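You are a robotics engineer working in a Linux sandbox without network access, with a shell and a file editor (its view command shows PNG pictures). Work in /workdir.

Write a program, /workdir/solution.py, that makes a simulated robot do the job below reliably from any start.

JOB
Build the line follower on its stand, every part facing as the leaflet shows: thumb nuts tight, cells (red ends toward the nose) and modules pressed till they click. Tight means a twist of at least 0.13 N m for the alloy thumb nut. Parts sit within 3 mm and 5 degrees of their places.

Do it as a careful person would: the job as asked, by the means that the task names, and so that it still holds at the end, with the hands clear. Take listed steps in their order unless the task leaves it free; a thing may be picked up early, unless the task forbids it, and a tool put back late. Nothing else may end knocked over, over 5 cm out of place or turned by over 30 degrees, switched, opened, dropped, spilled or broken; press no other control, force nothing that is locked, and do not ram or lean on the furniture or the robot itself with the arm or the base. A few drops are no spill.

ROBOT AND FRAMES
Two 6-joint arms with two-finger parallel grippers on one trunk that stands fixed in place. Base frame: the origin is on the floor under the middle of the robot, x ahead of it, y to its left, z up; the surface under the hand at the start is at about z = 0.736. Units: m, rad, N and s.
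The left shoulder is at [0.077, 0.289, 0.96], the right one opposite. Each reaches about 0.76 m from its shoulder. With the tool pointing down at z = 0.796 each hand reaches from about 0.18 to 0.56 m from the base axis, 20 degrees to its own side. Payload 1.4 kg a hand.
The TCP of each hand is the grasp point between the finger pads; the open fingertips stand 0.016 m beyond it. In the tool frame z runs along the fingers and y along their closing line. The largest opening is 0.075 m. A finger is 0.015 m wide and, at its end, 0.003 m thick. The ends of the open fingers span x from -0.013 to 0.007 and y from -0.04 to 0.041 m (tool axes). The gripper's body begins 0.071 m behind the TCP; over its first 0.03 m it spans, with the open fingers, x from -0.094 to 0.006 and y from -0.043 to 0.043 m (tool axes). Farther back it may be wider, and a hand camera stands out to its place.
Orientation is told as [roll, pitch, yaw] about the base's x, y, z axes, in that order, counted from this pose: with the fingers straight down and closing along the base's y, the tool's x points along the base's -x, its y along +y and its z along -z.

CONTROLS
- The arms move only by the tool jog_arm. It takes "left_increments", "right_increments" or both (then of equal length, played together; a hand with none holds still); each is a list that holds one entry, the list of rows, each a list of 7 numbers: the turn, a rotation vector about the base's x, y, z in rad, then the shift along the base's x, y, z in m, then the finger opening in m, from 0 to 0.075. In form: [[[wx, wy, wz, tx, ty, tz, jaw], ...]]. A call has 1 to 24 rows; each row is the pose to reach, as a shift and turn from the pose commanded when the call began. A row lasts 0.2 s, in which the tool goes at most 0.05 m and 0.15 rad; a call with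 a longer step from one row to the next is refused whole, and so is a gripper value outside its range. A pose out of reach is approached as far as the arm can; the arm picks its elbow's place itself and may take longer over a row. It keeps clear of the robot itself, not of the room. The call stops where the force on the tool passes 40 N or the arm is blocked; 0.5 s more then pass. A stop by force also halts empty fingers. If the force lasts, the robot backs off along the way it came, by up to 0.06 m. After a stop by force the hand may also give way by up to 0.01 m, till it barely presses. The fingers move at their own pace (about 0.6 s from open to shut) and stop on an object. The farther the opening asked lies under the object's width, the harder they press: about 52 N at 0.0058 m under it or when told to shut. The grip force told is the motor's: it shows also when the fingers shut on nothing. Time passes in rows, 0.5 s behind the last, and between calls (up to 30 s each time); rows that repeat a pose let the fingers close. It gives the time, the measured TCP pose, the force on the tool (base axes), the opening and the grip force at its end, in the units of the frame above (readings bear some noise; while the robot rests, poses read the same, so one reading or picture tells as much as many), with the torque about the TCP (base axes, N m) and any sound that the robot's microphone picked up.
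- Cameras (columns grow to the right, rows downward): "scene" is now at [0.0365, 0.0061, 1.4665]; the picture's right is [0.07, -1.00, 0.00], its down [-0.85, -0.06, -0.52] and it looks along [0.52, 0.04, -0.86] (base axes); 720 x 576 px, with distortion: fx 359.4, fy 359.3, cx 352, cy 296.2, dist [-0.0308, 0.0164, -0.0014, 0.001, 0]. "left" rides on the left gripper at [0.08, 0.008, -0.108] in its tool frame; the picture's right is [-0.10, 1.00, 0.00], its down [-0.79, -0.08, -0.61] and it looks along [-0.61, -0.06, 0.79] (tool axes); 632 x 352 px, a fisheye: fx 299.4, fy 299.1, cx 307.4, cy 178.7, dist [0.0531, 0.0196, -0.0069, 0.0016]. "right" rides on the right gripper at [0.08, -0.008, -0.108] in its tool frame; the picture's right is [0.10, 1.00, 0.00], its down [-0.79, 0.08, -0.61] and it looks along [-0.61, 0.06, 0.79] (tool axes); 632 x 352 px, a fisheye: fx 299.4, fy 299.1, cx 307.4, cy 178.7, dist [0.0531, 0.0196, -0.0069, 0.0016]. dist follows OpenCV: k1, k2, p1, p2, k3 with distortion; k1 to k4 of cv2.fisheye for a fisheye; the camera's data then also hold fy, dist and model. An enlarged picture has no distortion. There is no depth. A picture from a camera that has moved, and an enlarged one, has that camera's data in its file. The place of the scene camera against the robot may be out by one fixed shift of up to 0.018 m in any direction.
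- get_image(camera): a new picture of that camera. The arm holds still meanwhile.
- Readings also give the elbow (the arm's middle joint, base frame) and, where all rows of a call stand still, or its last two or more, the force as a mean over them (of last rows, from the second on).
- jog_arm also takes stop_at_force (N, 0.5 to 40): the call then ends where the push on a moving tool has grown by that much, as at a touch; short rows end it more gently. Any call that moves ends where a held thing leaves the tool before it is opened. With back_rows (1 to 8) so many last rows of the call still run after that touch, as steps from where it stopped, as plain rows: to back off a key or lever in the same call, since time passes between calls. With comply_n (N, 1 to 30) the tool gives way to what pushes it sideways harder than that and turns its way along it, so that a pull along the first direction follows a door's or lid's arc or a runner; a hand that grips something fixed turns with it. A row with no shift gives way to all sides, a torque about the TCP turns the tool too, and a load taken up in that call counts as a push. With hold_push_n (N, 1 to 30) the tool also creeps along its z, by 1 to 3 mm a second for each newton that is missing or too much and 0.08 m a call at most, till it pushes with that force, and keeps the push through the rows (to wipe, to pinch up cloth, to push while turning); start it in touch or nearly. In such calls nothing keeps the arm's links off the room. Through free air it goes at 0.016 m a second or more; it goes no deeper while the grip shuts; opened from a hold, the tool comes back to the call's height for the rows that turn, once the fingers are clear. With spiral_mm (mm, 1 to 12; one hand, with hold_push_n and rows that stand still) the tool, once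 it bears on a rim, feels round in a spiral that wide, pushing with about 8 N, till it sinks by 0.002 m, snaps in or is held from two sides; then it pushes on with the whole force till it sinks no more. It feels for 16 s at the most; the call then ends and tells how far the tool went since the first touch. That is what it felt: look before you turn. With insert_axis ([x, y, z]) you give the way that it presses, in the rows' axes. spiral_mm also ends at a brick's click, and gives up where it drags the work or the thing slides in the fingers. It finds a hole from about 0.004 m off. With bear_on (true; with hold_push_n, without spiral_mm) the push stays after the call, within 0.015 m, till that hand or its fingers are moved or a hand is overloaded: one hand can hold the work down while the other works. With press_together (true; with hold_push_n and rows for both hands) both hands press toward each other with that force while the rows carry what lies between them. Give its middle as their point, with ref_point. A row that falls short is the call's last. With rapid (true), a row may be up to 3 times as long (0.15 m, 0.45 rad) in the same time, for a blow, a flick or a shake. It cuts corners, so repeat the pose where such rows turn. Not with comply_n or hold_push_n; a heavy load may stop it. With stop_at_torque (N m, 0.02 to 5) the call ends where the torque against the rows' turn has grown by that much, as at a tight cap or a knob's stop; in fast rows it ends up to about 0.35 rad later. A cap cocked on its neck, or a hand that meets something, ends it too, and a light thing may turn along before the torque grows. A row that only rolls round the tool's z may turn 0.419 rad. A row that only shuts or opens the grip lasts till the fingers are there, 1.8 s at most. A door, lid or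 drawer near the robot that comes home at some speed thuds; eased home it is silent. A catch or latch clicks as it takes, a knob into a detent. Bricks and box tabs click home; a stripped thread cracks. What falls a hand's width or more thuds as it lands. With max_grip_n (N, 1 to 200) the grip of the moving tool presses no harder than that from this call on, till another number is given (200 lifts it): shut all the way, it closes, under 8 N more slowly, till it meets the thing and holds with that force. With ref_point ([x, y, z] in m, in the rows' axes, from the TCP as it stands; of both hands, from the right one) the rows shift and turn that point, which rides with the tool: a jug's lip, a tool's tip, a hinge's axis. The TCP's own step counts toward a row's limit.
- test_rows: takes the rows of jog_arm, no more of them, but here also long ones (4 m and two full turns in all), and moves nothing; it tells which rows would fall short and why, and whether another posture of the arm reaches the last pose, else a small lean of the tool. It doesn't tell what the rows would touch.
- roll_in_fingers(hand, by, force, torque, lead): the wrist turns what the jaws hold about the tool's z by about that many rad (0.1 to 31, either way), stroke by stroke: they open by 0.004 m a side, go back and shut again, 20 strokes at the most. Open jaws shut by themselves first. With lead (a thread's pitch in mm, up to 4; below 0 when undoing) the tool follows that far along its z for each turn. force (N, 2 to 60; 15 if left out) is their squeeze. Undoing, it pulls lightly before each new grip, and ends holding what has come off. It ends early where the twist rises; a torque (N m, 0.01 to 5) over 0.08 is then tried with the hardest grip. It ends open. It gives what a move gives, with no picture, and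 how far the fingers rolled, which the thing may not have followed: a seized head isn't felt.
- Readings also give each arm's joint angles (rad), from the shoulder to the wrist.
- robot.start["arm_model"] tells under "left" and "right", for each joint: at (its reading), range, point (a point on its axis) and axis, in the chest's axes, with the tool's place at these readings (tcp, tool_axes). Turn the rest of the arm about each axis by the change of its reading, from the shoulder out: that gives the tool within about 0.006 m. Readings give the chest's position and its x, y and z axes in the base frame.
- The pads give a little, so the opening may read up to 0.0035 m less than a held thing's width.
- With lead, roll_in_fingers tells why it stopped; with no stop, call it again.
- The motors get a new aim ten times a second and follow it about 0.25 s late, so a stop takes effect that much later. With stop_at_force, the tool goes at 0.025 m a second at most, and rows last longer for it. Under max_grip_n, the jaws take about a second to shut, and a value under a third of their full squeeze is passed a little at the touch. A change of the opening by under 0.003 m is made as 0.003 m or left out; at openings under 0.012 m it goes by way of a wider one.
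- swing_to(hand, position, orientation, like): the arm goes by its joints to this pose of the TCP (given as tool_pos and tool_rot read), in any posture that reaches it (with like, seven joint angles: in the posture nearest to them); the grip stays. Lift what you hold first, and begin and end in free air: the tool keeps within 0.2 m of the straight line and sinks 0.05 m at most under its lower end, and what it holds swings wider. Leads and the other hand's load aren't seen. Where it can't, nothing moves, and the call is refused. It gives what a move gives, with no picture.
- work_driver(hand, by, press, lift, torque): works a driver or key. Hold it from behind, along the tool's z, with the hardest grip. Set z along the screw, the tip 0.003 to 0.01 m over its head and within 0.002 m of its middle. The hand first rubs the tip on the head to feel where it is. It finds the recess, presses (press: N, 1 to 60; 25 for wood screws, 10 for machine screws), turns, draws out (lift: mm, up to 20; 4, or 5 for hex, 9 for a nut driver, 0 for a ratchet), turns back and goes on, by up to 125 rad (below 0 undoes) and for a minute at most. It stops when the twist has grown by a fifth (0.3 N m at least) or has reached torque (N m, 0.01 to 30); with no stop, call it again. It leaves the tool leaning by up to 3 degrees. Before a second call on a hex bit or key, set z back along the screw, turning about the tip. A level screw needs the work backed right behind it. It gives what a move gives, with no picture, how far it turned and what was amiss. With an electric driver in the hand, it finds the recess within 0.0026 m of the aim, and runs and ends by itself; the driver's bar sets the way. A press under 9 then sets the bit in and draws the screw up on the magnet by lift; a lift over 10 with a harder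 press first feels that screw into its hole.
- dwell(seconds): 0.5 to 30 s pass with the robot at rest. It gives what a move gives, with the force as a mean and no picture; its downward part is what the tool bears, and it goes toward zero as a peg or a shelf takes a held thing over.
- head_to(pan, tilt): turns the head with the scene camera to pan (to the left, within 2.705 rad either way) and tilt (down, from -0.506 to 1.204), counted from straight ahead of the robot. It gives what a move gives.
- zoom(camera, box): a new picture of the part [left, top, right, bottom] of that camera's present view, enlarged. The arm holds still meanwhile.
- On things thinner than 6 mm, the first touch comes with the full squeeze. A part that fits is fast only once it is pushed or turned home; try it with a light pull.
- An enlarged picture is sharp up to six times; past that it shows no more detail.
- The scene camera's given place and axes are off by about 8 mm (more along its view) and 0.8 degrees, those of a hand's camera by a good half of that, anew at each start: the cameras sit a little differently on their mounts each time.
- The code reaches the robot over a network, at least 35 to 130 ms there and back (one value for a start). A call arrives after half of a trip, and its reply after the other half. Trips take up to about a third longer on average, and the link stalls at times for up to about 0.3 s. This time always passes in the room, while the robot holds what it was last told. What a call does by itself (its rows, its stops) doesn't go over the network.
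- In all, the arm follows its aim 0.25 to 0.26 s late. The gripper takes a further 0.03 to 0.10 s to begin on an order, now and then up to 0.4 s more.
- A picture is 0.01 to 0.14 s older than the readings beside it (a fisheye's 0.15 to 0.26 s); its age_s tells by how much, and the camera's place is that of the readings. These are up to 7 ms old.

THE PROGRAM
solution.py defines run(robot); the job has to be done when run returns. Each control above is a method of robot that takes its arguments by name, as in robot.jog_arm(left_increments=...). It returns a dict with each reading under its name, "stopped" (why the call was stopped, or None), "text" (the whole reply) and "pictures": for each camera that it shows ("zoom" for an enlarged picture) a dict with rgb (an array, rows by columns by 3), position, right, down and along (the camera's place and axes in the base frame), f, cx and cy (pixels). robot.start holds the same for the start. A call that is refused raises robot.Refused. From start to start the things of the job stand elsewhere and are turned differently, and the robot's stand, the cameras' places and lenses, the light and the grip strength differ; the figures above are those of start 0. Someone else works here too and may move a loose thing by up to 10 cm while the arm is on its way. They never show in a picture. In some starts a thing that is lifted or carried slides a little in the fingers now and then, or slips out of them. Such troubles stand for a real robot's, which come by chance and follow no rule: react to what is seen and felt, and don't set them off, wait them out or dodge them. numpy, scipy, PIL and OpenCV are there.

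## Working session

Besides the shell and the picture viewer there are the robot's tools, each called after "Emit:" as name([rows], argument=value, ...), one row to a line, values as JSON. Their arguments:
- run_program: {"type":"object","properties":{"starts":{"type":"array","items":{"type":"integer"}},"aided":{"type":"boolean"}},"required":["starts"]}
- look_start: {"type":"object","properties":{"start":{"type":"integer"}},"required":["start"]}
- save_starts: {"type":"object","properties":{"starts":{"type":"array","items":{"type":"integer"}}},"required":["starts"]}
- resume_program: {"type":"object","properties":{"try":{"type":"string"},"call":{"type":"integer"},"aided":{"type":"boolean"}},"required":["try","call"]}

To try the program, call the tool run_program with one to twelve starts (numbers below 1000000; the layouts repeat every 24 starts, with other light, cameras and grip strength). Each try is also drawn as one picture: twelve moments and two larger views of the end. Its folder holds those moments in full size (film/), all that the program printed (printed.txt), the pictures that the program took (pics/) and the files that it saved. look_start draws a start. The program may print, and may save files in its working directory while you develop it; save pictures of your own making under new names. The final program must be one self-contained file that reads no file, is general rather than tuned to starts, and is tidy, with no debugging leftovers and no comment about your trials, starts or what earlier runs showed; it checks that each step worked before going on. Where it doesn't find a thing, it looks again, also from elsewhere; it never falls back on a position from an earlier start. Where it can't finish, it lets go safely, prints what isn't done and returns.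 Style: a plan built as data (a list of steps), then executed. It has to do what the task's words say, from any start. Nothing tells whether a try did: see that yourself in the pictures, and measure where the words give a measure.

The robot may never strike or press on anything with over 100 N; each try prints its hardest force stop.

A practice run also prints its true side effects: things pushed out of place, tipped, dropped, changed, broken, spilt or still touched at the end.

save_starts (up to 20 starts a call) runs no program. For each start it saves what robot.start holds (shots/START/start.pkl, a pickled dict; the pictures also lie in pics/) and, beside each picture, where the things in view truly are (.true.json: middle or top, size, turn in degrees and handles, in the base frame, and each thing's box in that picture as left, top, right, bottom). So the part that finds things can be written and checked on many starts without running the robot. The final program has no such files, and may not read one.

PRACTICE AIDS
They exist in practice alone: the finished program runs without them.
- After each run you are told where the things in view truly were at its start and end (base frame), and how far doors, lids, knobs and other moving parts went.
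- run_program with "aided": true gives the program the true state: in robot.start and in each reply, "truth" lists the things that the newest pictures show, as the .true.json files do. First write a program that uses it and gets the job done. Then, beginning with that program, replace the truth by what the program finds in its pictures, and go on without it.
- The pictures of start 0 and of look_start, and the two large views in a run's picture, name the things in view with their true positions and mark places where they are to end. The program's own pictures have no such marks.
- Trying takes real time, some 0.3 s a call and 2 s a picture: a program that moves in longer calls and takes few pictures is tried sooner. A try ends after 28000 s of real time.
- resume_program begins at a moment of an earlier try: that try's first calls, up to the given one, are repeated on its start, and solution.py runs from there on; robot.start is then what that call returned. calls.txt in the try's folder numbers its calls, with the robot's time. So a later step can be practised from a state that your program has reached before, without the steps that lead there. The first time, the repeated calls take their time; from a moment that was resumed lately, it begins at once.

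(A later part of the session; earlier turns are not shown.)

View /workdir/pics/m1.png

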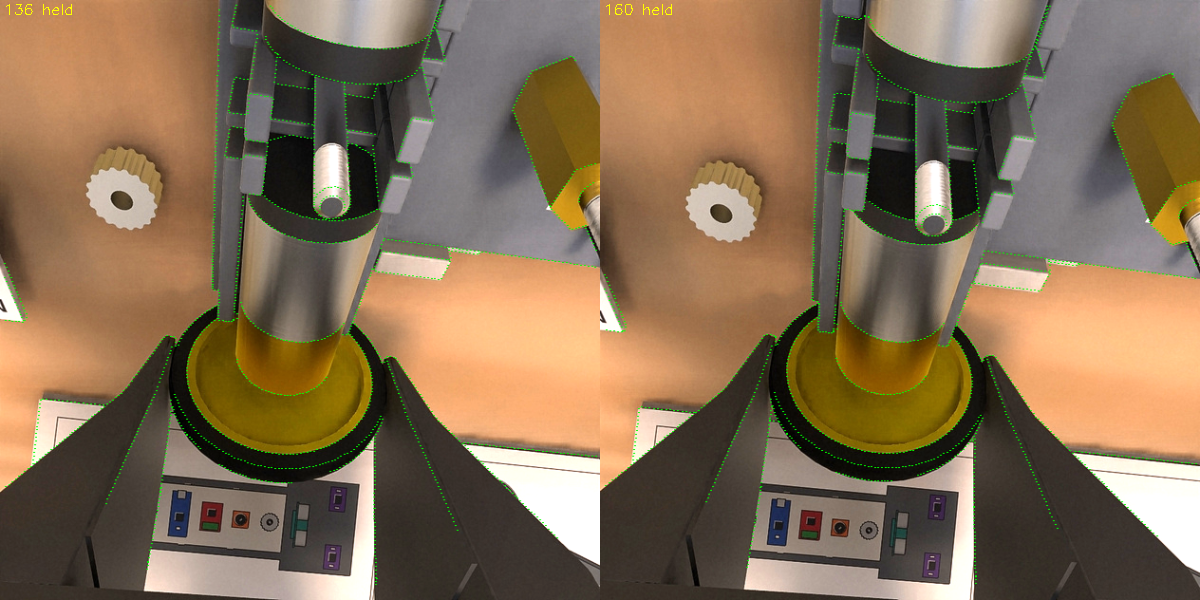

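```bash
cd /workdir/dev; wc -l src/*
```

```text
   119 src/a_math.py
    80 src/b_solid.py
   211 src/c_kit.py
   279 src/d_vision.py
   364 src/e_arm.py
   168 src/f_eye.py
   118 src/g_room.py
   273 src/g_sight.py
   174 src/h_world.py
   157 src/i_search.py
   266 src/j_grips.py
   188 src/k_handle.py
   191 src/l_fit.py
   117 src/m_nut.py
   210 src/n_plan.py
  2915 total
```

```bash
cd /workdir/dev; cat src/m_nut.py; cat src/n_plan.py
```

```text
# ----------------------------------------------------------------------------
# Screwing a thumb nut down
# ----------------------------------------------------------------------------

PITCH = 0.8 * MM
THREAD = 6 * PITCH
TIGHT = 0.15
WRIST_DRAG = 0.07
PUSH = 1.5
LIGHT_SQUEEZE, SQUEEZE = 0.0032, 0.008
STEADY_ELBOW = -0.83


class Spanner:
    """A hand's postures round a nut, ordered so that going through them turns it clockwise.

    A slight lean is best, as the wrist can then make the strokes while the arm stays nearly still.
    """

    STEP = 2 * np.pi / len(SYMMETRIES["thumb nut"])
    CENTRED = np.diag(1 / np.r_[np.radians([2, 2, 8]), 2.2 * MM, 2.2 * MM, 2.2 * MM])

    def __init__(self, shop, nut, seat):
        self.shop, self.nut, self.seat = shop, nut, seat
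        grips, terrain, choices = grips_of(nut.kind, 5), shop.terrain(nut), []
        for hand in shop.hands:
            costs, openings = holds(hand, tools_at(nut.kind, seat, grips), grips, terrain, rise=THREAD)
            for k in np.flatnonzero(np.isfinite(costs).sum(0) > 3):
                q = hand.calibration.rough_joints(seat @ SYMMETRIES[nut.kind] @ grips.poses[k])
                usable = np.isfinite(costs[:, k]) & (q[:, 2] > STEADY_ELBOW)
                for possible, run in itertools.groupby(np.argsort(q[:, 5]), usable.__getitem__):
                    run = list(run)
                    if possible and len(run) > 3:
                        cost = ((60 + 100 * np.ptp(q[run, :3], axis=0).sum()) / (len(run) - 1) + 2 * grips.costs[k]
                                + costs[run, k].mean() + (hand is not shop.working))
                        choices.append((cost, hand, SYMMETRIES[nut.kind][run[0]] @ grips.poses[k], grips.widths[k],
                                        openings[run, k].min(), q[run]))
        if not choices:
            raise Trouble("there is no room to turn the thumb nut")
        _, self.hand, self.grip, self.width, opening, q = min(choices, key=lambda choice: choice[0])
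        self.open, self.shut = min(opening, self.width + 0.012), self.width - LIGHT_SQUEEZE
        self.last, self.middle = len(q) - 1, np.argmin(np.abs(q[:, 5]))
        self.at, self.pace = self.middle, min(1.45, 0.17 / np.abs(np.diff(q[:, :5], axis=0)).max())
        self.q = q  #D
        say('spanner', self.hand.hand, len(q), self.middle, 'pace', self.pace, 'along', self.grip[:3, 2], 'tip', apply(self.grip, np.array([0, 0, .016])) / MM, self.open / MM)  #D

    def tool(self, place):
        return shift(z=self.nut.thread) @ self.seat @ frame(rot_z(-place * self.STEP)) @ self.grip

    def sweep(self, end, pace, push=0.0):
        """Aims that lead from the present place of the stroke to another, with a gentle start and finish."""
        hand, rows = self.hand, np.arange(1, int(abs(end - self.at) / pace + 1.2 * pace) + 2)
        speeds = np.minimum(pace, 0.5 * np.minimum(rows, rows[::-1]))
        places = self.at + (end - self.at) * np.cumsum(speeds) / speeds.sum()
        start, *path = (hand.joints(self.tool(place)) for place in (self.at, *places))
        wrench = np.r_[0, 0, 0, -push * UP]
        return [aim + hand.loaded(q, self.nut.middle, wrench) for aim, q in zip(hand.aims_along(start, path)[0], [*path, path[-1]])]

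    def note_place(self):
        turn = self.hand.pose[:3, :3] @ self.tool(self.last / 2)[:3, :3].T
        self.at = self.last / 2 - rot_vector(turn)[2] / self.STEP

    def go_back(self, start):
        """Ease off, open, go back and see that the fingers stand round the nut."""
        hand, back = self.hand, self.sweep(start, self.pace)
        rest = hand.aim_for(hand.q, np.zeros(6))
        if hand.send([rest, rest, *back], [hand.jaw] + [self.open] * (len(back) + 1), rapid=True)["stopped"]:
            raise Trouble("the hand is held up at the thumb nut")
        self.off = fmt(difference(hand.pose, self.tool(start)))[3:]  #D
        hand.settle(self.tool(start), self.nut.middle, self.CENTRED, 3)
        self.note_place()

    def turn(self, end, pace, **options):
        """Shut the fingers and turn the nut; tells whether the turn was stopped."""
        hand, start = self.hand, self.at
        shutting = [hand.aim_for(hand.q, np.zeros(6))] if hand.jaw != self.shut else []
        aims = shutting + self.sweep(end, pace, PUSH)
        stopped = hand.send(aims, [self.shut] * len(aims), **options)["stopped"]
        self.note_place()
        say('  stroke', self.off, start, self.at, self.nut.thread / MM, 'gap', hand.gap / MM, hand.reply[hand.hand + '_grasp_force'], 'twist', hand.twist, fmt(difference(hand.pose, self.tool(self.at)))[[0, 1, 3, 4, 5]])  #D
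        if hand.gap < max(self.shut + 0.0008, self.width - 0.005):
            raise Trouble("the fingers have lost the thumb nut")
        self.nut.thread = max(0.0, self.nut.thread - (self.at - start) * self.STEP / (2 * np.pi) * PITCH)
        return stopped

    def resists(self):
        """With a new grip, where the wrist reads truest, try short turns: a tight nut holds the hand back."""
        self.go_back(max(0, min(self.middle, self.last - 1)))
        twists = []
        for step in (0.3, 0.3, 0.3):
            self.turn(self.at + step, 0.5)
            twists.append(self.hand.twist - WRIST_DRAG)
        self.hand.grip(self.shut)
        return max(twists) > TIGHT

    def tighten(self):
        """Run the nut down briskly with a light grip, then with a hard one and a feel for its stop,
        until it has twice withstood the twist of a tight one."""
        hand, nut = self.hand, self.nut
        hand.jaw = self.open
        self.shop.travel(hand, hand.joints(shift(z=0.018) @ self.tool(self.at)))
        if not locate(self.shop, hand, nut, [shift(z=nut.thread) @ self.seat]):
            lose(self.shop, nut)
            raise Trouble("the thumb nut is not on its stud")
        hand.approach(self.tool(self.at))
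        while nut.thread > 0.2 * PITCH:
            self.go_back(0)
            self.turn(min(self.last, (nut.thread / PITCH - 0.08) * 2 * np.pi / self.STEP), self.pace, rapid=True)
        self.shut = self.width - SQUEEZE
        for _ in range(int(7 * 2 * np.pi / self.STEP / self.last)):
            self.go_back(0)
            stopped = self.turn(self.last, 0.5, stop_at_torque=0.16)
            if (stopped or hand.twist > TIGHT + WRIST_DRAG) and self.resists() and self.resists():
                hand.grip(self.open)
                withdraw(hand)
                return hand
        raise Trouble("the thumb nut does not get tight")
# ----------------------------------------------------------------------------
# The plan, in the order of the leaflet, and its execution
# ----------------------------------------------------------------------------


@dataclass(frozen=True)
class Step:
    """A part, its seat (mm and degrees) on the chassis or on an earlier step's part, the gates on its way,
    how it is made fast, and the earlier steps whose parts it clamps."""
    name: str
    kind: str
    base: "Step | None"
    seat: tuple
    gates: tuple
    fastening: str = "none"
    clamps: tuple = ()


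NEAR_BED, FAR_BED = ((Gate(26, (2, 1.5), (2, 2, 2), (0, 3 * side), beyond=0),
                      Gate(7.5, (0.8, 0.5), (1, 3, 1), (0, -0.2 * side), beyond=0)) for side in SIDES)
BAR_POSTS = (Gate(17.2, (0.6, 0.6), (1.5, 1.5, 1.5), beyond=1), Gate(6, (0.6, 1), (1.5, 1.5, 1.5), beyond=1))
STUD = (Gate(6.5, (0.55, 0.55), (2, 2, 3)),)
CELL_HOLDER = (Gate(15, (0.6, 1.5), (4, 1.5, 1.5), (-0.7, 0)), Gate(9.4, (0.4, 0.9), (4, 1, 1), (0.2, 0), 0.8, benefit=0.7))
TWO_STUDS = (Gate(14, (0.7, 0.7), (1.5, 0.8, 0.45)),)
SOCKET = (Gate(4, (0.45, 0.7), (1.2, 1.2, 1.2), through=0.7, benefit=0.25),)

DECK = Step("upper deck", "deck", None, (12, 0, 54, 0), TWO_STUDS)
DRIVE = (
    Step("near drive unit", "drive unit", None, (114, -8.4, 36.5, 0), NEAR_BED),
    Step("far drive unit", "drive unit", None, (114, 8.4, 36.5, 180), FAR_BED),
    Step("clamp bar", "clamp bar", None, (114, 0, 48.8, 0), BAR_POSTS),
)
PLAN = [
    *DRIVE,
    Step("nut on the clamp bar", "thumb nut", None, (114, 0, 54.8, 0), STUD, "screw", DRIVE),
    Step("far cell", "cell", None, (12.25, 17.5, 35, 0), CELL_HOLDER, "click"),
    Step("near cell", "cell", None, (12.25, -17.5, 35, 0), CELL_HOLDER, "click"),
    DECK,
    Step("front nut on the deck", "thumb nut", None, (-48, 0, 57, 0), STUD, "screw", (DECK,)),
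    Step("rear nut on the deck", "thumb nut", None, (72, 0, 57, 0), STUD, "screw", (DECK,)),
    Step("buzzer", "buzzer", DECK, (-31, 0, 5.5, 0), SOCKET, "click"),
    Step("driver", "driver", DECK, (-2, 0, 5.5, 0), SOCKET, "click"),
    Step("controller", "controller", DECK, (29, 0, 5.5, 0), SOCKET, "click"),
    Step("range sensor", "range sensor", None, (-78.1, 0, 26.5, 0), SOCKET, "click"),
    Step("far line sensor", "line sensor", None, (-114.1, 29, 26.5, 0), SOCKET, "click"),
    Step("near line sensor", "line sensor", None, (-114.1, -29, 26.5, 0), SOCKET, "click"),
]
TRIES = 8


def fitted_in(shop, step):
    return next((part for part in shop.parts if part.fitted == step.name), None)


def seat_of(shop, step):
    seat = frame(rot_z(step.seat[3] * DEG), np.array(step.seat[:3]) * MM)
    if step.base is None:
        return seat
    base = fitted_in(shop, step.base)
    return (base.pose if base else seat_of(shop, step.base)) @ seat


def bring_forward(shop):
    """Parts that the growing robot would put out of reach are first laid in front of it."""
    for part in [part for part in shop.parts if not part.on_rest and part.middle[1] > 0]:
        last = max(k for k, step in enumerate(PLAN) if step.kind == part.kind)
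        now, later = (Journey(shop, part, seat_of(shop, PLAN[last])) for _ in range(2))
        later.terrain = Terrain([(SOLIDS[step.kind], seat_of(shop, step)) for step in PLAN[:last]], now.terrain)
        if abs(part.middle[0]) < 0.22 and not later.any_start().cost < now.any_start().cost + 1:
            hand = pick_up(shop, now)
            pose, _, opening = now.next_stop(hand, aside=True)
            put_down(shop, hand, pose, opening)


def fetch(shop, step, seat):
    """Take up a part for a seat, with stops for a new grip if need be; gives the hand, the part's pose in the seat and the opening there."""
    journeys = [Journey(shop, part, seat) for part in shop.parts if part.kind == step.kind and not part.fitted]
    if not journeys:
        raise Trouble(f"no {step.kind} is to be found")
    journey = min(journeys, key=lambda journey: (not journey.part.on_chassis, journey.best_start().cost))
    for _ in range(6):
        hand = pick_up(shop, journey)
        pose, arrived, opening = journey.next_stop(hand)
        if arrived:
            return hand, pose, opening
        put_down(shop, hand, pose, opening)
    raise Trouble(f"the {step.kind} cannot be turned the right way up")


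def sits(shop, hand, part, pose):
    """Whether a part is seen in its seat, from where the hand is or else from two other places."""
    cameras = []
    for turn in range(3):
        hand = shop.go_and_see(part.middle, 0.5, cameras) if turn else hand
        cameras.append(hand.camera[:3, 3])
        if locate(shop, hand, part, [pose, part.pose, *overturned(part.kind, pose)], pose):
            level = nearest_likeness(part.kind, pose, part.pose)
            miss = twist_of(part.pose @ inverse(level), part.middle)
            if norm(miss[3:]) < 2.8 * MM and norm(miss[:3]) < 4.8 * DEG:
                part.pose = motion(miss * [0, 0, 1, 1, 1, 0], part.middle) @ level
                return True
    return False


def screw_down(shop, step, nut, seat):
    """Tighten a nut, and see anew how the clamped parts sit, as they may have shifted within their play."""
    hand = Spanner(shop, nut, seat).tighten()
    if not sits(shop, hand, nut, nearest_likeness(nut.kind, seat, nut.pose)):
        raise Trouble("the thumb nut is not all the way down")
    shop.go_and_see(np.mean([fitted_in(shop, clamped).middle for clamped in step.clamps], axis=0), 0)
    for clamped in step.clamps:
        part = fitted_in(shop, clamped)
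        if not sits(shop, shop.working, part, nearest_likeness(part.kind, seat_of(shop, clamped), part.pose)):
            print(f"The {clamped.name} is clamped, but is not seen to sit right.")


def carry_out(shop, step):
    """Bring a part to its seat, make it fast and see that it sits."""
    seat, part = seat_of(shop, step), fitted_in(shop, step)
    if part is None:
        hand, pose, opening = fetch(shop, step, seat)
        checkpoint('held', shop)  #D
        hand.held.thread = THREAD * (step.fastening == "screw")
        pose = shift(z=hand.held.thread) @ pose
        insert(shop, hand, pose, step.gates)
        if step.fastening == "click":
            press_home(shop, hand, pose, step.gates[-1])
        else:
            bed_down(shop, hand, pose, step.gates[-1])
        part = let_go(shop, hand, opening)
        part.on_chassis = True
        withdraw(hand)
        if step.fastening == "click" and not hand.clicks:
            hand = press_from_above(shop, part, pose)
        if not sits(shop, hand, part, pose):
            if step.fastening != "click":
                raise Trouble(f"the {step.kind} does not sit right")
            print(f"The {step.name} has clicked, but is not seen to sit right.")
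            part.pose = pose
        part.fitted = step.name
    if step.fastening == "screw":
        screw_down(shop, step, part, seat)


def recover(shop):
    """After a trouble, get both hands empty and clear."""
    for hand in shop.hands:
        if hand.held and hand.empty:
            lose(shop, hand.give_up())
        elif hand.held:
            pose, _, opening = Journey(shop, hand.held, hand.load).next_stop(hand, aside=True)
            put_down(shop, hand, pose, opening)
        elif hand.gap > hand.jaw + 0.002:
            hand.grip(min(hand.gap + 0.008, OPEN))
        way = shop.way_up(hand, hand.q, shop.terrain())[1:]
        if way and hand is shop.working:
            hand.follow(way)


def attempt(shop, action):
    """Try an action again and again, with things put in order after each trouble; gives the last trouble if all fail.

    A hand that was held up has learnt a false friction, which is forgotten, and it shuns that pose from then on.
    """
    trouble, frictions = None, {hand: hand.friction.values for hand in shop.hands}
    for _ in range(TRIES):
        try:
            if trouble:
                recover(shop)
                search(shop)
            return action(shop)
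        except (Trouble, shop.robot.Refused, ValueError) as error:
            say('TROUBLE', error if isinstance(error, Trouble) else traceback.format_exc()[-700:], show=True)  #D
            trouble, hand = error, shop.working
            if hand:
                hand.friction.values, hand.mishaps = frictions[hand], (*hand.mishaps, hand.pose)
    return trouble


def learn_mounts(shop):
    for hand in shop.hands:
        hand.learn_mount()


def find_parts(shop):
    search(shop, [(hand, np.array([-x * hand.side, y, 0])) for hand in shop.hands[::-1]
                  for x, y in ((0.12, -0.08), (0.38, -0.12), (0.25, 0.07))])


def stand_clear(shop):
    recover(shop)
    for hand in sorted(shop.hands, key=lambda hand: hand is not shop.working):
        shop.travel(hand, shop.folded(hand))


def run(robot):
    shop, steps = Workshop(robot), list(PLAN)
    trouble = attempt(shop, learn_mounts) or attempt(shop, find_parts)
    checkpoint('ready', shop)  #D
    if not trouble:
        attempt(shop, bring_forward)
    while steps and not trouble:
        say('=== STEP', len(PLAN) - len(steps), steps[0].name)  #D
        trouble = attempt(shop, partial(carry_out, step=steps[0]))
        checkpoint(f'after{len(PLAN) - len(steps)}', shop)  #D
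        steps = steps if trouble else steps[1:]
    if steps:
        print(f"Stopped because {trouble}. Not done: {', '.join(step.name for step in steps)}.")
    if attempt(shop, stand_clear):
        print("Not done: the hands could not be drawn back.")
```

```bash
cd /workdir/dev; cat src/l_fit.py; cat src/j_grips.py
```

```text
# ----------------------------------------------------------------------------
# Fitting a held part to its seat
# ----------------------------------------------------------------------------

ABOVE_GATE = 3.2 * MM
PRESSED_AT = {"range sensor": (3.9, 0, 30)}
FEELING = np.array([(0, 0), (1.2, 0), (-1.2, 0), (0, 0.6), (0, -0.6), (2.2, 0)]) * MM


@dataclass(frozen=True)
class Gate:
    """A narrow place on a part's way down (mm and degrees): how high above the seat it is, how far
    the part may be off there along x and y and turned about each axis, how far aside it is best led,
    how far below it the part has surely passed, by how much the part seems farther off than it is,
    and how much of a benefit of the doubt its height gets after each vain try."""
    height: float
    play: tuple
    turns: tuple
    aside: tuple = (0, 0)
    through: float = 1.8
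    beyond: float = 0.5
    benefit: float = 0.0

    def gauge(self, slant):
        """What counts is how far a part is from the slanted line along which it will be dipped."""
        skew = np.eye(6)
        skew[3:5, 5] = -slant[:2]
        return skew / np.r_[np.radians(self.turns), np.multiply([*self.play, 2.0], MM)][:, None]


def height_over(hand, goal):
    middle = hand.held.solid.middle
    return apply(hand.load, middle)[2] - apply(goal, middle)[2]


def watch(shop, hand):
    """Look at the held part near its seat, where there is no room to make up for a big slide."""
    hold = hand.hold
    inspect(shop, hand)
    slide = difference(hand.hold, hold)
    if norm(slide[:3]) > 6 * DEG or norm(slide[3:]) > 4 * MM:
        raise Trouble(f"the {hand.held.kind} has slid in the fingers")


def line_up(shop, hand, target, point, gauge):
    """Bring the held part to a pose: roughly at first, and finely once the camera has seen it close by."""
    for _ in range(3):
        hand.settle(target @ inverse(hand.hold), point, gauge / 3, 2)
        watch(shop, hand)
        miss = twist_of(target @ inverse(hand.load), point)
        say('  line up', fmt(miss), gauge @ miss)  #D
        if norm(miss[3:]) < 5 * MM:
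            break
    hand.settle(target @ inverse(hand.hold), point, gauge, 8)
    say('  lined  ', gauge @ twist_of(target @ inverse(hand.load), point))  #D


def rub(hand, target, point, gate, width):
    """Let a part that bears lightly on a rim wander round a pose below it, so that it can drop in."""
    angles = np.arange(1, 15) * np.pi / 3.5
    sizes = width * np.minimum(1, np.linspace(4, 0.5, len(angles)))
    twists = [np.r_[0, 0, 0.5 * gate.turns[2] * DEG * np.sin(1.5 * angle), MM * np.cos(angle), MM * np.sin(angle), 0] for angle in angles]
    path = [hand.joints(motion(size * twist, point) @ target @ inverse(hand.hold)) for size, twist in zip(sizes, twists)]
    hand.send(hand.aims_along(hand.q, [*path, hand.joints(target @ inverse(hand.hold))])[0])


def pass_gate(shop, hand, goal, gate, floor):
    """The part is dipped in by the shoulder alone: with all other joints at rest its way is known best."""
    sight = unit((apply(hand.load, hand.held.solid.middle) - hand.camera[:3, 3]) * [1, 1, 0])
    way = shift(*(gate.aside + gate.beyond * sight[:2]) * MM) @ goal
    height = gate.height * MM
    point = apply(way, hand.held.solid.middle * [1, 1, 0]) + height * UP
    depth = min(height - floor + 0.5 * MM, 4.5 * MM)
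    mark = height - min(0.4 * depth, gate.through * MM)

    def passed():
        astray = norm(twist_of(hand.load @ inverse(way), point)[3:5])
        return height_over(hand, goal) < mark and astray < 5.5 * MM

    for toward, across in FEELING:
        if passed():
            return
        swing = hand.calibration.jacobian(hand.q, point)[3:, 1]
        offset = toward * sight + across * np.cross(UP, sight)
        start = shift(*(offset + height * UP + ABOVE_GATE * swing / swing[2])) @ way
        if height_over(hand, start) < -2 * MM:
            hand.follow(hand.line(shift(z=MM - height_over(hand, start)) @ hand.pose, 0.002))
        elif height_over(hand, start) > 2.5 * MM:
            hand.approach(start @ inverse(hand.hold))
        line_up(shop, hand, start, point, gate.gauge(swing / swing[2]))
        fall = height_over(hand, goal) - height
        dipped = [hand.q + np.eye(6)[1] * sink / -swing[2] for sink in fall + depth * np.array([0, 0.45, 1, 1])]
        hand.send(list(hand.aim_for(np.array(dipped), np.eye(6)[1])))
        say('  dipped', fmt(difference(hand.load, goal)), 'gate', gate.height, hand.force)  #D
        if height_over(hand, goal) > height - 0.75 * depth:
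            watch(shop, hand)
            say('  seen  ', fmt(difference(hand.load, goal)))  #D
        for width in (1.5, 3):
            if not passed():
                rub(hand, shift(z=height - depth) @ way, point, gate, width)
                watch(shop, hand)
                say('  rubbed', fmt(difference(hand.load, goal)))  #D
        mark += gate.benefit * MM
    if not passed():
        raise Trouble(f"the {hand.held.kind} does not go into its seat")


def press(hand, point, force):
    hand.bear_down(point, force * np.array([0.3, 0.6, 0.85, 1, 1, 1, 0.6, 0.25, 0]))


def press_home(shop, hand, goal, gate):
    """Press harder and harder until the part clicks, and then once more, as its seat may have a second catch."""
    for force in (19, 26, 31, 31):
        clicked = hand.clicks
        press(hand, apply(hand.load, hand.held.solid.middle), force)
        say('  pressed', force, hand.clicks, fmt(difference(hand.load, goal)), hand.force)  #D
        if clicked:
            return
        if not hand.clicks:
            inspect(shop, hand)
            miss = difference(hand.load, goal)
            say('  seen  ', fmt(miss))  #D
            if norm(miss[3:5]) > 1.1 * MM or norm(miss[:3]) > 4 * DEG:
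                hand.follow(hand.line(shift(z=gate.height * MM + ABOVE_GATE - miss[5]) @ hand.pose, 0.002))
                pass_gate(shop, hand, goal, gate, 0)


def prodding_pose(shop, part, point):
    """The hand and the pose, as upright as may be, in which the fingertips stand on a point of a part."""
    azimuths = (0, np.pi) if part.kind in PRESSED_AT else np.arange(12) * np.pi / 6
    turns = np.array([rot_z(azimuth) @ rot_y(lean * DEG) @ rot_x(cant * DEG) @ TOOL_DOWN
                      for azimuth in azimuths for lean in range(-30, 31, 10) for cant in (-12, 0, 12)])
    tools, terrain = frame(turns, point - turns @ TIP), shop.terrain(part)
    grips = Grips(tools, *np.outer([PROD, 0, PROD], np.ones(len(tools))))
    costs = {hand: holds(hand, tools[None], grips, terrain, care=12)[0][0] + 20 * tools[:, 2, 1] ** 2 + (hand is not shop.working)
             for hand in shop.hands}
    hand = min(costs, key=lambda hand: costs[hand].min())
    if not np.isfinite(costs[hand].min()):
        raise Trouble(f"the {part.kind} cannot be pressed from above")
    return hand, tools[costs[hand].argmin()]


def press_from_above(shop, part, goal):
    """Where the pads slide before a part clicks, the fingertips are set on top of it; gives the hand that did it."""
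    spot = np.array(PRESSED_AT.get(part.kind, (0, 0, 10))) * MM
    hand, tool = prodding_pose(shop, part, apply(goal, spot))
    hand.jaw, hand.clicks = PROD, 0
    shop.travel(hand, hand.joints(shift(z=HOVER + 0.01) @ tool))
    guesses = [shift(z=height * MM) @ goal for height in (2, 7)]
    if not locate(shop, hand, part, guesses, goal) or norm((part.middle - apply(goal, part.solid.middle))[:2]) > 3 * MM:
        raise Trouble(f"the {part.kind} does not lie in the mouth of its seat")
    point = apply(part.pose, spot)
    tool = shift(*(point - apply(tool, TIP))) @ tool
    tool = shift(z=-Terrain([part.body]).clearance(apply(tool, opened(FINGERTIPS, PROD)))) @ tool
    hand.approach(shift(z=3 * MM) @ tool)
    hand.settle(shift(z=3 * MM) @ tool, point, np.diag(1 / np.r_[0.05, 0.05, 0.05, MM, MM, 2 * MM]))
    hand.approach(shift(z=-MM) @ tool)
    for force in (20, 27, 33, 33):
        clicked = hand.clicks
        press(hand, point, force)
        say('  prodded', force, hand.clicks, fmt(difference(hand.pose, tool)), hand.force)  #D
        if clicked:
            break
    withdraw(hand)
    if not hand.clicks:
        raise Trouble(f"the {part.kind} does not click")
    return hand


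def bed_down(shop, hand, goal, gate):
    """Rub a part down that hangs a little above its seat."""
    for width in (1.5, 3, 1.5):
        if height_over(hand, goal) > 1.5 * MM:
            rub(hand, shift(z=-1.5 * MM) @ goal, apply(goal, hand.held.solid.middle), gate, width)
            inspect(shop, hand)
            say('  bedded', fmt(difference(hand.load, goal)), hand.force)  #D


def insert(shop, hand, goal, gates):
    """Lead the held part down through its gates until it rests."""
    margin = 0.014 + 2 * np.sqrt(hand.calibration.doubt(hand.joints(goal @ inverse(hand.hold)))[5, 5])
    above = shift(*gates[0].aside * np.full(2, MM), gates[0].height * MM + margin) @ goal
    shop.travel(hand, hand.joints(above @ inverse(hand.hold)))
    inspect(shop, hand, 0.2)
    hand.clicks = 0
    for gate, floor in zip(gates, [gate.height * MM + ABOVE_GATE for gate in gates[1:]] + [0]):
        pass_gate(shop, hand, goal, gate, floor)
    if height_over(hand, goal) > 1.5 * MM:
        hand.approach(shift(z=-0.5 * MM) @ goal @ inverse(hand.hold))
    say('  down', fmt(difference(hand.load, goal)), hand.force)  #D
# ----------------------------------------------------------------------------
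# Ways to grip the parts, and journeys from where they lie to where they belong
# ----------------------------------------------------------------------------


@dataclass(frozen=True)
class Pinch:
    """Two opposite faces of a part (mm): where they lie along an axis, and, in the other two axes,
    the rectangle that the pads can bear on and the places for the fingertips, each with a cost.
    For a pinch across two edges, these axes are slanted by so many degrees about x and y."""
    axis: int
    faces: tuple
    patch: tuple
    anchors: tuple
    slant: tuple = (0, 0)


def board_pinches(width, length):
    def anchors(half):
        return (0, 9.3, 0), (-0.4 * half, 9.3, 0.4), (0.4 * half, 9.3, 0.4)
    return [Pinch(0, (-width / 2, width / 2), (-length / 2, length / 2, 8.5, 10.1), anchors(min(length, 28) / 2)),
            Pinch(1, (-length / 2, length / 2), (-width / 2, width / 2, 8.5, 10.1), anchors(width / 2))]


PINCHES = {
    "line sensor": board_pinches(16, 24),
    "buzzer": [*board_pinches(16, 16), *[Pinch(axis, (-1.9 * side, 15.1 * side), (-4, 4, 11.5, 11.5), ((0, 11.5, 8),), np.multiply(slant, side))
                                         for axis, slant in enumerate([(0, -34), (34, 0)]) for side in SIDES]],
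    "driver": [*board_pinches(20, 28), Pinch(1, (5.6, 12.6), (-8, 8, 10.1, 18), ((0, 17, 8),))],
    "controller": [board_pinches(18, 45)[0], Pinch(1, (-23.5, 22.5), (-4, 4, 8.5, 11), ((0, 9.7, 1),)),
                   *[Pinch(1, (-19, 19), (x - 1.25, x + 1.25, 0, 8.5), ((x, 2.5, 1), (x, 4, 1))) for x in (-7.6, 7.6)]],
    "range sensor": [Pinch(1, (-22.5, 22.5), (3.1, 4.7, 10.1, 30.9), ((3.9, 16, 0), (3.9, 20.5, 0), (3.9, 25, 0.3))),
                     Pinch(0, (-8.2, 4.7), (7, 19, 15, 26), ((11, 20.5, 1.5),)),
                     Pinch(0, (-8.2, 4.7), (-19, -7, 15, 26), ((-11, 20.5, 1.5),)),
                     Pinch(2, (0, 30.9), (3.5, 5.5, -12, 12), ((4.4, 0, 2),))],
    "thumb nut": [Pinch(0, (-8.9, 8.9), (0, 0, 3, 12), ((0, 7.5, 0), (0, 5, 0.1), (0, 10, 0.1)))],
    "cell": [Pinch(1, (-9, 9), (-30, 30, 0, 0), ((0, 0, 0), *[(x, 0, abs(x) / 2) for x in (-26, -16, 16, 26)]))],
    "drive unit": [Pinch(0, (-12.3, 12.3), (-50, -2, 0, 0), ((-36, 0, 0),)),
                   Pinch(0, (-30, 30), (-64.5, -58.5, 0, 0), ((-61.5, 0, 0),)),
                   Pinch(1, (-65.5, -57.5), (-10, 10, 15, 28), ((0, 22, 0),))],
    "clamp bar": [Pinch(0, (-9, 9), (-42, 42, 0, 6), ((0, 3, 0), *[(y, 3, abs(y) / 60) for y in (-28, -20, 20, 28)]))],
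    "deck": [Pinch(1, (-29, 29), (-74, 74, 0, 3), ((0, 1.5, 0), (-20, 1.5, 0.6), (20, 1.5, 0.6)))],
}
ROOMS = ((8 * MM, 0.0), (5 * MM, 0.3), (2.5 * MM, 1.2))
TIPPINGS = ((0, 0.0), (12 * DEG, 1.5), (21 * DEG, 9.0), (35 * DEG, 50.0))
SKEWS = np.arange(-40, 41, 8) * DEG
STOP_COST = 4.0


@dataclass
class Grips:
    """Poses of the tool in a part's frame, each with the widest opening that the part itself leaves room for."""
    poses: np.ndarray
    widths: np.ndarray
    costs: np.ndarray
    widest: np.ndarray


def pierces(solid, points):
    """Whether any of some points is inside a solid."""
    near = points[np.all((points > solid.low) & (points < solid.high), axis=1)]
    behind = near @ solid.planes[:, :3].T < solid.planes[:, 3]
    return len(near) and np.logical_and.reduceat(behind, solid.plane_at[:-1], axis=1).any()


def socket_grips():
    """The fingertips stand on the deck and close on its two rear sockets; so the hand may lean, and reaches farther."""
    poses = [frame(rot_x(lean * DEG) @ rot_z(np.pi / 2) @ TOOL_DOWN) for lean in range(0, 46, 5)]
    soles = [min(apply(pose, FINGERTIPS), key=lambda point: point[2]) * [0, 1, 1] for pose in poses]
    return [(shift(*(np.array([13.5, 0, 2.5]) * MM - sole)) @ pose, 48.7 * MM, 3.5, 59 * MM)
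            for pose, sole in zip(poses, soles)]


@cache
def grips_of(kind, spacing=10):
    found = []
    for pinch in PINCHES[kind]:
        axes = rot(np.radians([*pinch.slant, 0])).T
        closing, flat = axes[pinch.axis], np.delete(axes, pinch.axis, 0)
        middle, width = closing * np.mean(pinch.faces) * MM, np.ptp(pinch.faces) * MM
        u0, u1, v0, v1 = pinch.patch
        patch = np.mgrid[u0:u1 + 0.1:0.5, v0:v1 + 0.1:0.5].reshape(2, -1).T * MM @ flat + middle
        for angle, side, (u, v, cost) in itertools.product(np.arange(0, 360, spacing) * DEG, SIDES, pinch.anchors):
            along = -np.array([np.sin(angle), np.cos(angle)]) @ flat
            R = np.c_[np.cross(side * closing, along), side * closing, along]
            least = np.inf
            for past in (0, 2, 4.5, 8):
                pose = frame(R, np.array([u, v]) * MM @ flat + middle - R @ [-MM, 0, (15.5 - past) * MM])
                x, _, z = apply(inverse(pose), patch).T / MM
                on_pad = (z < 14.3) & (z > -8) & (x < 5.5) & (x > -5.3 + 0.82 * (z - 14.7))
                length = np.sqrt(12 * (x[on_pad].var() + z[on_pad].var())) if on_pad.any() else 0
                deep = 15.5 - z[on_pad].min() if on_pad.any() else 0
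                total = cost + 7 / max(length, 0.1) + 3 / max(deep, 0.1)
                if length > 4 and deep > 3 and total < least - 0.05:
                    least = total
                    found.append((pose, width, total))
    strays = [FINGERTIPS + np.array([x, 0, z]) * 2 * MM for x, z in ((0, 0), (-1, 0), (-0.7, 0.7), (0, 1), (0.7, 0.7), (1, 0))]
    fingers, body = np.vstack([*strays, FINGER_ROOTS]), HAND_BODY[::2] + 0.004 * UP
    found = [(pose, width, cost, OPEN) for pose, width, cost in found
             if not pierces(SOLIDS[kind], apply(pose, np.vstack([opened(fingers, width + 0.002), body])))]
    found += socket_grips() if kind == "deck" else []
    return Grips(*map(np.array, zip(*found)))


def tools_at(kind, pose, grips, tipping=0.0):
    """The tool's pose for each likeness of a part's pose (rows) and each grip (columns).

    A tool that would lean far can lean less by tipping the part onto an edge, from where it settles by itself.
    """
    tools = (pose @ SYMMETRIES[kind])[:, None] @ grips.poses
    if not tipping:
        return tools
    tipped = tools @ frame(rot_y(-np.sign(tools[..., 2, 0]) * tipping))
    outline = apply(inverse(grips.poses), SOLIDS[kind].corners)
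    tipped[..., :2, 3] += np.einsum("lgab,gb->lga", (tools - tipped)[..., :2, :3], outline.mean(1))
    tipped[..., 2, 3] += np.subtract(*(np.einsum("lgb,gnb->lgn", T[..., 2, :3], outline).min(2) for T in (tools, tipped)))
    return np.where(tools[..., 2:3, 2:3] > -np.cos(38 * DEG), tipped, np.eye(4))


def holds(hand, tools, grips, terrain, leeway=0.0, care=1, rise=0.03):
    """What it costs to hold a part with each of these tool poses (infinite where it cannot be done),
    and how far the fingers may open there. Care puts more weight on an easy posture and a free view."""
    costs, openings = np.full(tools.shape[:2], np.inf), np.zeros(tools.shape[:2])
    at = np.array(np.nonzero((tools[..., 2, 2] < -0.45) & (np.abs(tools[..., 2, 1]) < 0.62)))
    at = at[:, terrain.clearance(apply(tools[tuple(at)], HAND_OUTLINE), 7) > 0.004 - 3 * leeway]
    q = hand.calibration.rough_joints(tools[tuple(at)] + np.multiply.outer([0, rise], shift(z=1) - np.eye(4))[:, None])
    effort = strain(q, 50 * leeway).max(0)
    at, q, effort = at[:, effort < 1], q[0, effort < 1], effort[effort < 1]
    if not len(q):
        return costs, openings
    tool, width = tools[tuple(at)], grips.widths[at[1]]
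    body = np.minimum(terrain.clearance(apply(tool, HAND_BODY), 7) - 0.004, plinth_clearance(hand, q)) + 3 * leeway
    body = np.minimum(body, terrain.clearance(arm_spine(hand.calibration, q), ARM_RADIUS + 5) - ARM_RADIUS * MM + 10 * leeway)
    flatness = np.linalg.norm(tool[:, :2, :3] @ unit(SIGHT_LINE[-1] - SIGHT_LINE[0]), axis=1)
    cost = (8 * (care - 1) * np.maximum(flatness - 0.6, 0) ** 2 + 3 * tool[:, 2, 1] ** 2
            + care * (3 * effort ** 2 + (np.arccos(np.minimum(-tool[:, 2, 2], 1)) / 0.8) ** 2)
            + np.where(body > 0, np.clip(1 - body / 0.01, 0, 1), np.inf) + 2 * care * (terrain.clearance(apply(tool, SIGHT_LINE)) < 0))
    for mishap in hand.mishaps:
        cost += 2.5 * np.exp(-np.sum((difference(tool, mishap) / np.repeat([0.25, 0.04], 3)) ** 2, axis=1))
    tips = terrain.clearance(apply(tool, opened(FINGERTIPS, width + 0.001)))
    for room, price in ROOMS[::-1]:
        opening = np.minimum(width + 2 * room, grips.widest[at[1]])
        tips = np.minimum(tips, terrain.clearance(apply(tool, opened(FINGERTIPS, opening)), 0 if leeway else 1))
        roots = terrain.clearance(apply(tool, opened(FINGER_ROOTS, opening)), 2 if leeway else 3)
        total = cost + price + np.where(np.minimum(tips, roots - MM) > 0.4 * MM - leeway, np.clip(1 - tips / 0.002, 0, 2), np.inf)
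        better = total < costs[tuple(at)]
        costs[tuple(at[:, better])], openings[tuple(at[:, better])] = total[better], opening[better]
    return costs, openings


def free_places(kind, terrain):
    """A few places before the chassis where a part can be put down, with level ground and room round them."""
    radius = int(np.max(np.linalg.norm(SOLIDS[kind].corners - SOLIDS[kind].middle, axis=1)) / MM) + 8
    cells = np.mgrid[-0.3:0.31:0.01, -0.31:-0.04:0.01, 0:0.005:0.01].reshape(3, -1).T
    level = np.where(over_board(cells), 0, TABLE)
    to_edge = np.abs(cells[:, 1] - BOARD_LOW[1]) / MM
    cost = np.where((to_edge > radius) & (terrain.height(cells, radius) < level + MM), 0.0, np.inf)
    for reach, price in ((25, 1.0), (50, 0.5)):
        cost += price * np.clip((terrain.height(cells, radius + reach) - level) / 0.02, 0, 1.5)
    places = []
    for x in (0.02, 0.17, -0.15):
        best = np.argmin(cost + np.linalg.norm(cells - [x, -0.19, 0], axis=1) / 0.08)
        if np.isfinite(cost[best]):
            places.append(cells[best])
            cost[np.linalg.norm(cells - cells[best], axis=1) < 0.06] = np.inf
    return places


@dataclass
class Start:
    """How a part is taken up; the shutting fingers turn it on the spot by the skew."""
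    cost: float
    hand: Hand
    grip: np.ndarray
    width: float
    opening: float
    widest: float
    skew: float


class Journey:
    """The cheapest way to bring a part to its goal, with as many stops on the bench for a new grip as it takes."""

    def __init__(self, shop, part, goal):
        self.hands, self.part, self.terrain = shop.hands, part, shop.terrain(part)
        self.grips, self.stops, self.remaining = grips_of(part.kind), [goal], np.zeros(1)
        self.charted, self.widest = False, OPEN
        self.onward = {hand: self.costs(hand, goal) + self.grips.costs for hand in self.hands}

    def costs(self, hand, pose, tipping=0.0):
        tools = tools_at(self.part.kind, pose, self.grips, tipping)
        return holds(hand, tools, self.grips, self.terrain, 0, self.care(pose))[0].min(0)

    def care(self, pose):
        """An upright hand on a bent arm is steadiest, which counts at the goal, and most where a part is to be pressed."""
        return 1 if pose is not self.stops[0] else 7 if self.part.kind in SOCKETS else 1.5 if self.part.kind == "drive unit" else 4

    def chart(self):
        """Work out what the rest of the journey costs from each way of lying at each free place."""
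        kind, self.charted = self.part.kind, True
        for place in free_places(kind, self.terrain):
            for R, firm in stances(kind):
                self.stops += [lying(kind, turn, place, self.terrain) for turn in headings(kind, R, 30 * DEG) if firm]
        leaving, arriving = {}, {}
        for hand in self.hands:
            costs = np.array([[self.costs(hand, stop, tipping) + price for stop in self.stops] for tipping, price in TIPPINGS[:-1]])
            leaving[hand], arriving[hand] = costs[0], np.vstack([costs[0, :1], costs.min(0)[1:]])
        self.remaining = np.r_[0, np.full(len(self.stops) - 1, np.inf)]
        for _ in range(5):
            self.remaining[1:] = STOP_COST + np.min([(leaving[hand] + self.onward[hand]).min(1) for hand in self.hands], 0)[1:]
            self.onward = {hand: (arriving[hand] + self.remaining[:, None]).min(0) + self.grips.costs for hand in self.hands}
        self.remaining = np.minimum(self.remaining, 10 * STOP_COST)

    def cheapest(self, grips, onward, skew=0.0):
        """The best start with some grips, given what each hand's way onward costs with each of them."""
        kind, starts = self.part.kind, []
        tools = tools_at(kind, turn_about(rot_z(skew), self.part.middle) @ self.part.pose, grips)
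        for hand in self.hands:
            costs, openings = holds(hand, tools, grips, self.terrain)
            roomy = (openings - 0.002) * np.cos(skew) > grips.widths + 0.014 * abs(np.sin(skew))
            turning = 0.1 * (3 - np.sum(tools[..., :3, :3] * hand.pose[:3, :3], axis=(2, 3)))
            costs += onward[hand] + turning + np.where(roomy, abs(skew) / 0.15, np.inf)
            at = likeness, k = np.unravel_index(np.argmin(costs), costs.shape)
            starts.append(Start(costs[at], hand, SYMMETRIES[kind][likeness] @ grips.poses[k], grips.widths[k],
                                openings[at], grips.widest[k], skew))
        return min(starts, key=lambda start: start.cost)

    def best_start(self):
        return self.cheapest(self.grips, self.onward)

    def any_start(self, spacing=10, skews=(0,)):
        """The easiest way to take the part up, wherever it may lead."""
        grips = grips_of(self.part.kind, spacing)
        return min((self.cheapest(grips, dict.fromkeys(self.hands, grips.costs), skew) for skew in skews), key=lambda start: start.cost)

    def start(self):
        if self.best_start().cost > STOP_COST + 3 and not self.charted:
            self.chart()
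        start = self.best_start()
        if not np.isfinite(start.cost):
            start = self.any_start(2.5, SKEWS)
        self.widest = start.widest
        say('start', self.part.kind, start.cost, start.hand.hand, 'width', start.width / MM, start.opening / MM, 'skew', start.skew / DEG, 'along', (self.part.pose @ start.grip)[:3, 2], 'tip', apply(start.grip, np.array([0, 0, .016])) / MM, len(self.stops))  #D
        return start

    def next_stop(self, hand, aside=False):
        """Where the hand takes the part as it holds it now (at worst, back): the pose, whether it is the goal, and how far to open."""
        if aside and not self.charted:
            self.chart()
        grip, best = Grips(*(np.array([value]) for value in (inverse(hand.hold), hand.width, 0, self.widest))), (np.inf,)
        for (tipping, price), k in itertools.product(TIPPINGS, np.argsort(self.remaining)):
            if self.remaining[k] + price < best[0] and (k or not (aside or tipping)):
                tools = tools_at(self.part.kind, self.stops[k], grip, tipping)
                drop = np.clip(-self.terrain.clearance(apply(tools, opened(FINGERTIPS, hand.width))), 0, 0.008 * bool(k))
                tools[..., 2, 3] += drop
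                costs, openings = holds(hand, tools, grip, self.terrain, 1.5 * MM, self.care(self.stops[k]))
                costs += (drop / 0.003) ** 2
                cost, at = costs.min() + price + self.remaining[k], (np.argmin(costs), 0)
                best = (cost, tools[at] @ hand.hold, k == 0, openings[at]) if cost < best[0] else best
        if len(best) == 1 and not self.charted:
            self.chart()
            return self.next_stop(hand)
        if len(best) == 1:
            return self.part.pose, False, min(hand.width + 0.008, self.widest)
        say('stop', best[0], best[2], apply(best[1], self.part.solid.middle) / MM, 'tilt', np.degrees(np.arccos(np.clip(best[1][2, 2], -1, 1))), 'along', (best[1] @ inverse(hand.hold))[:3, 2], best[3] / MM)  #D
        return best[1:]
```

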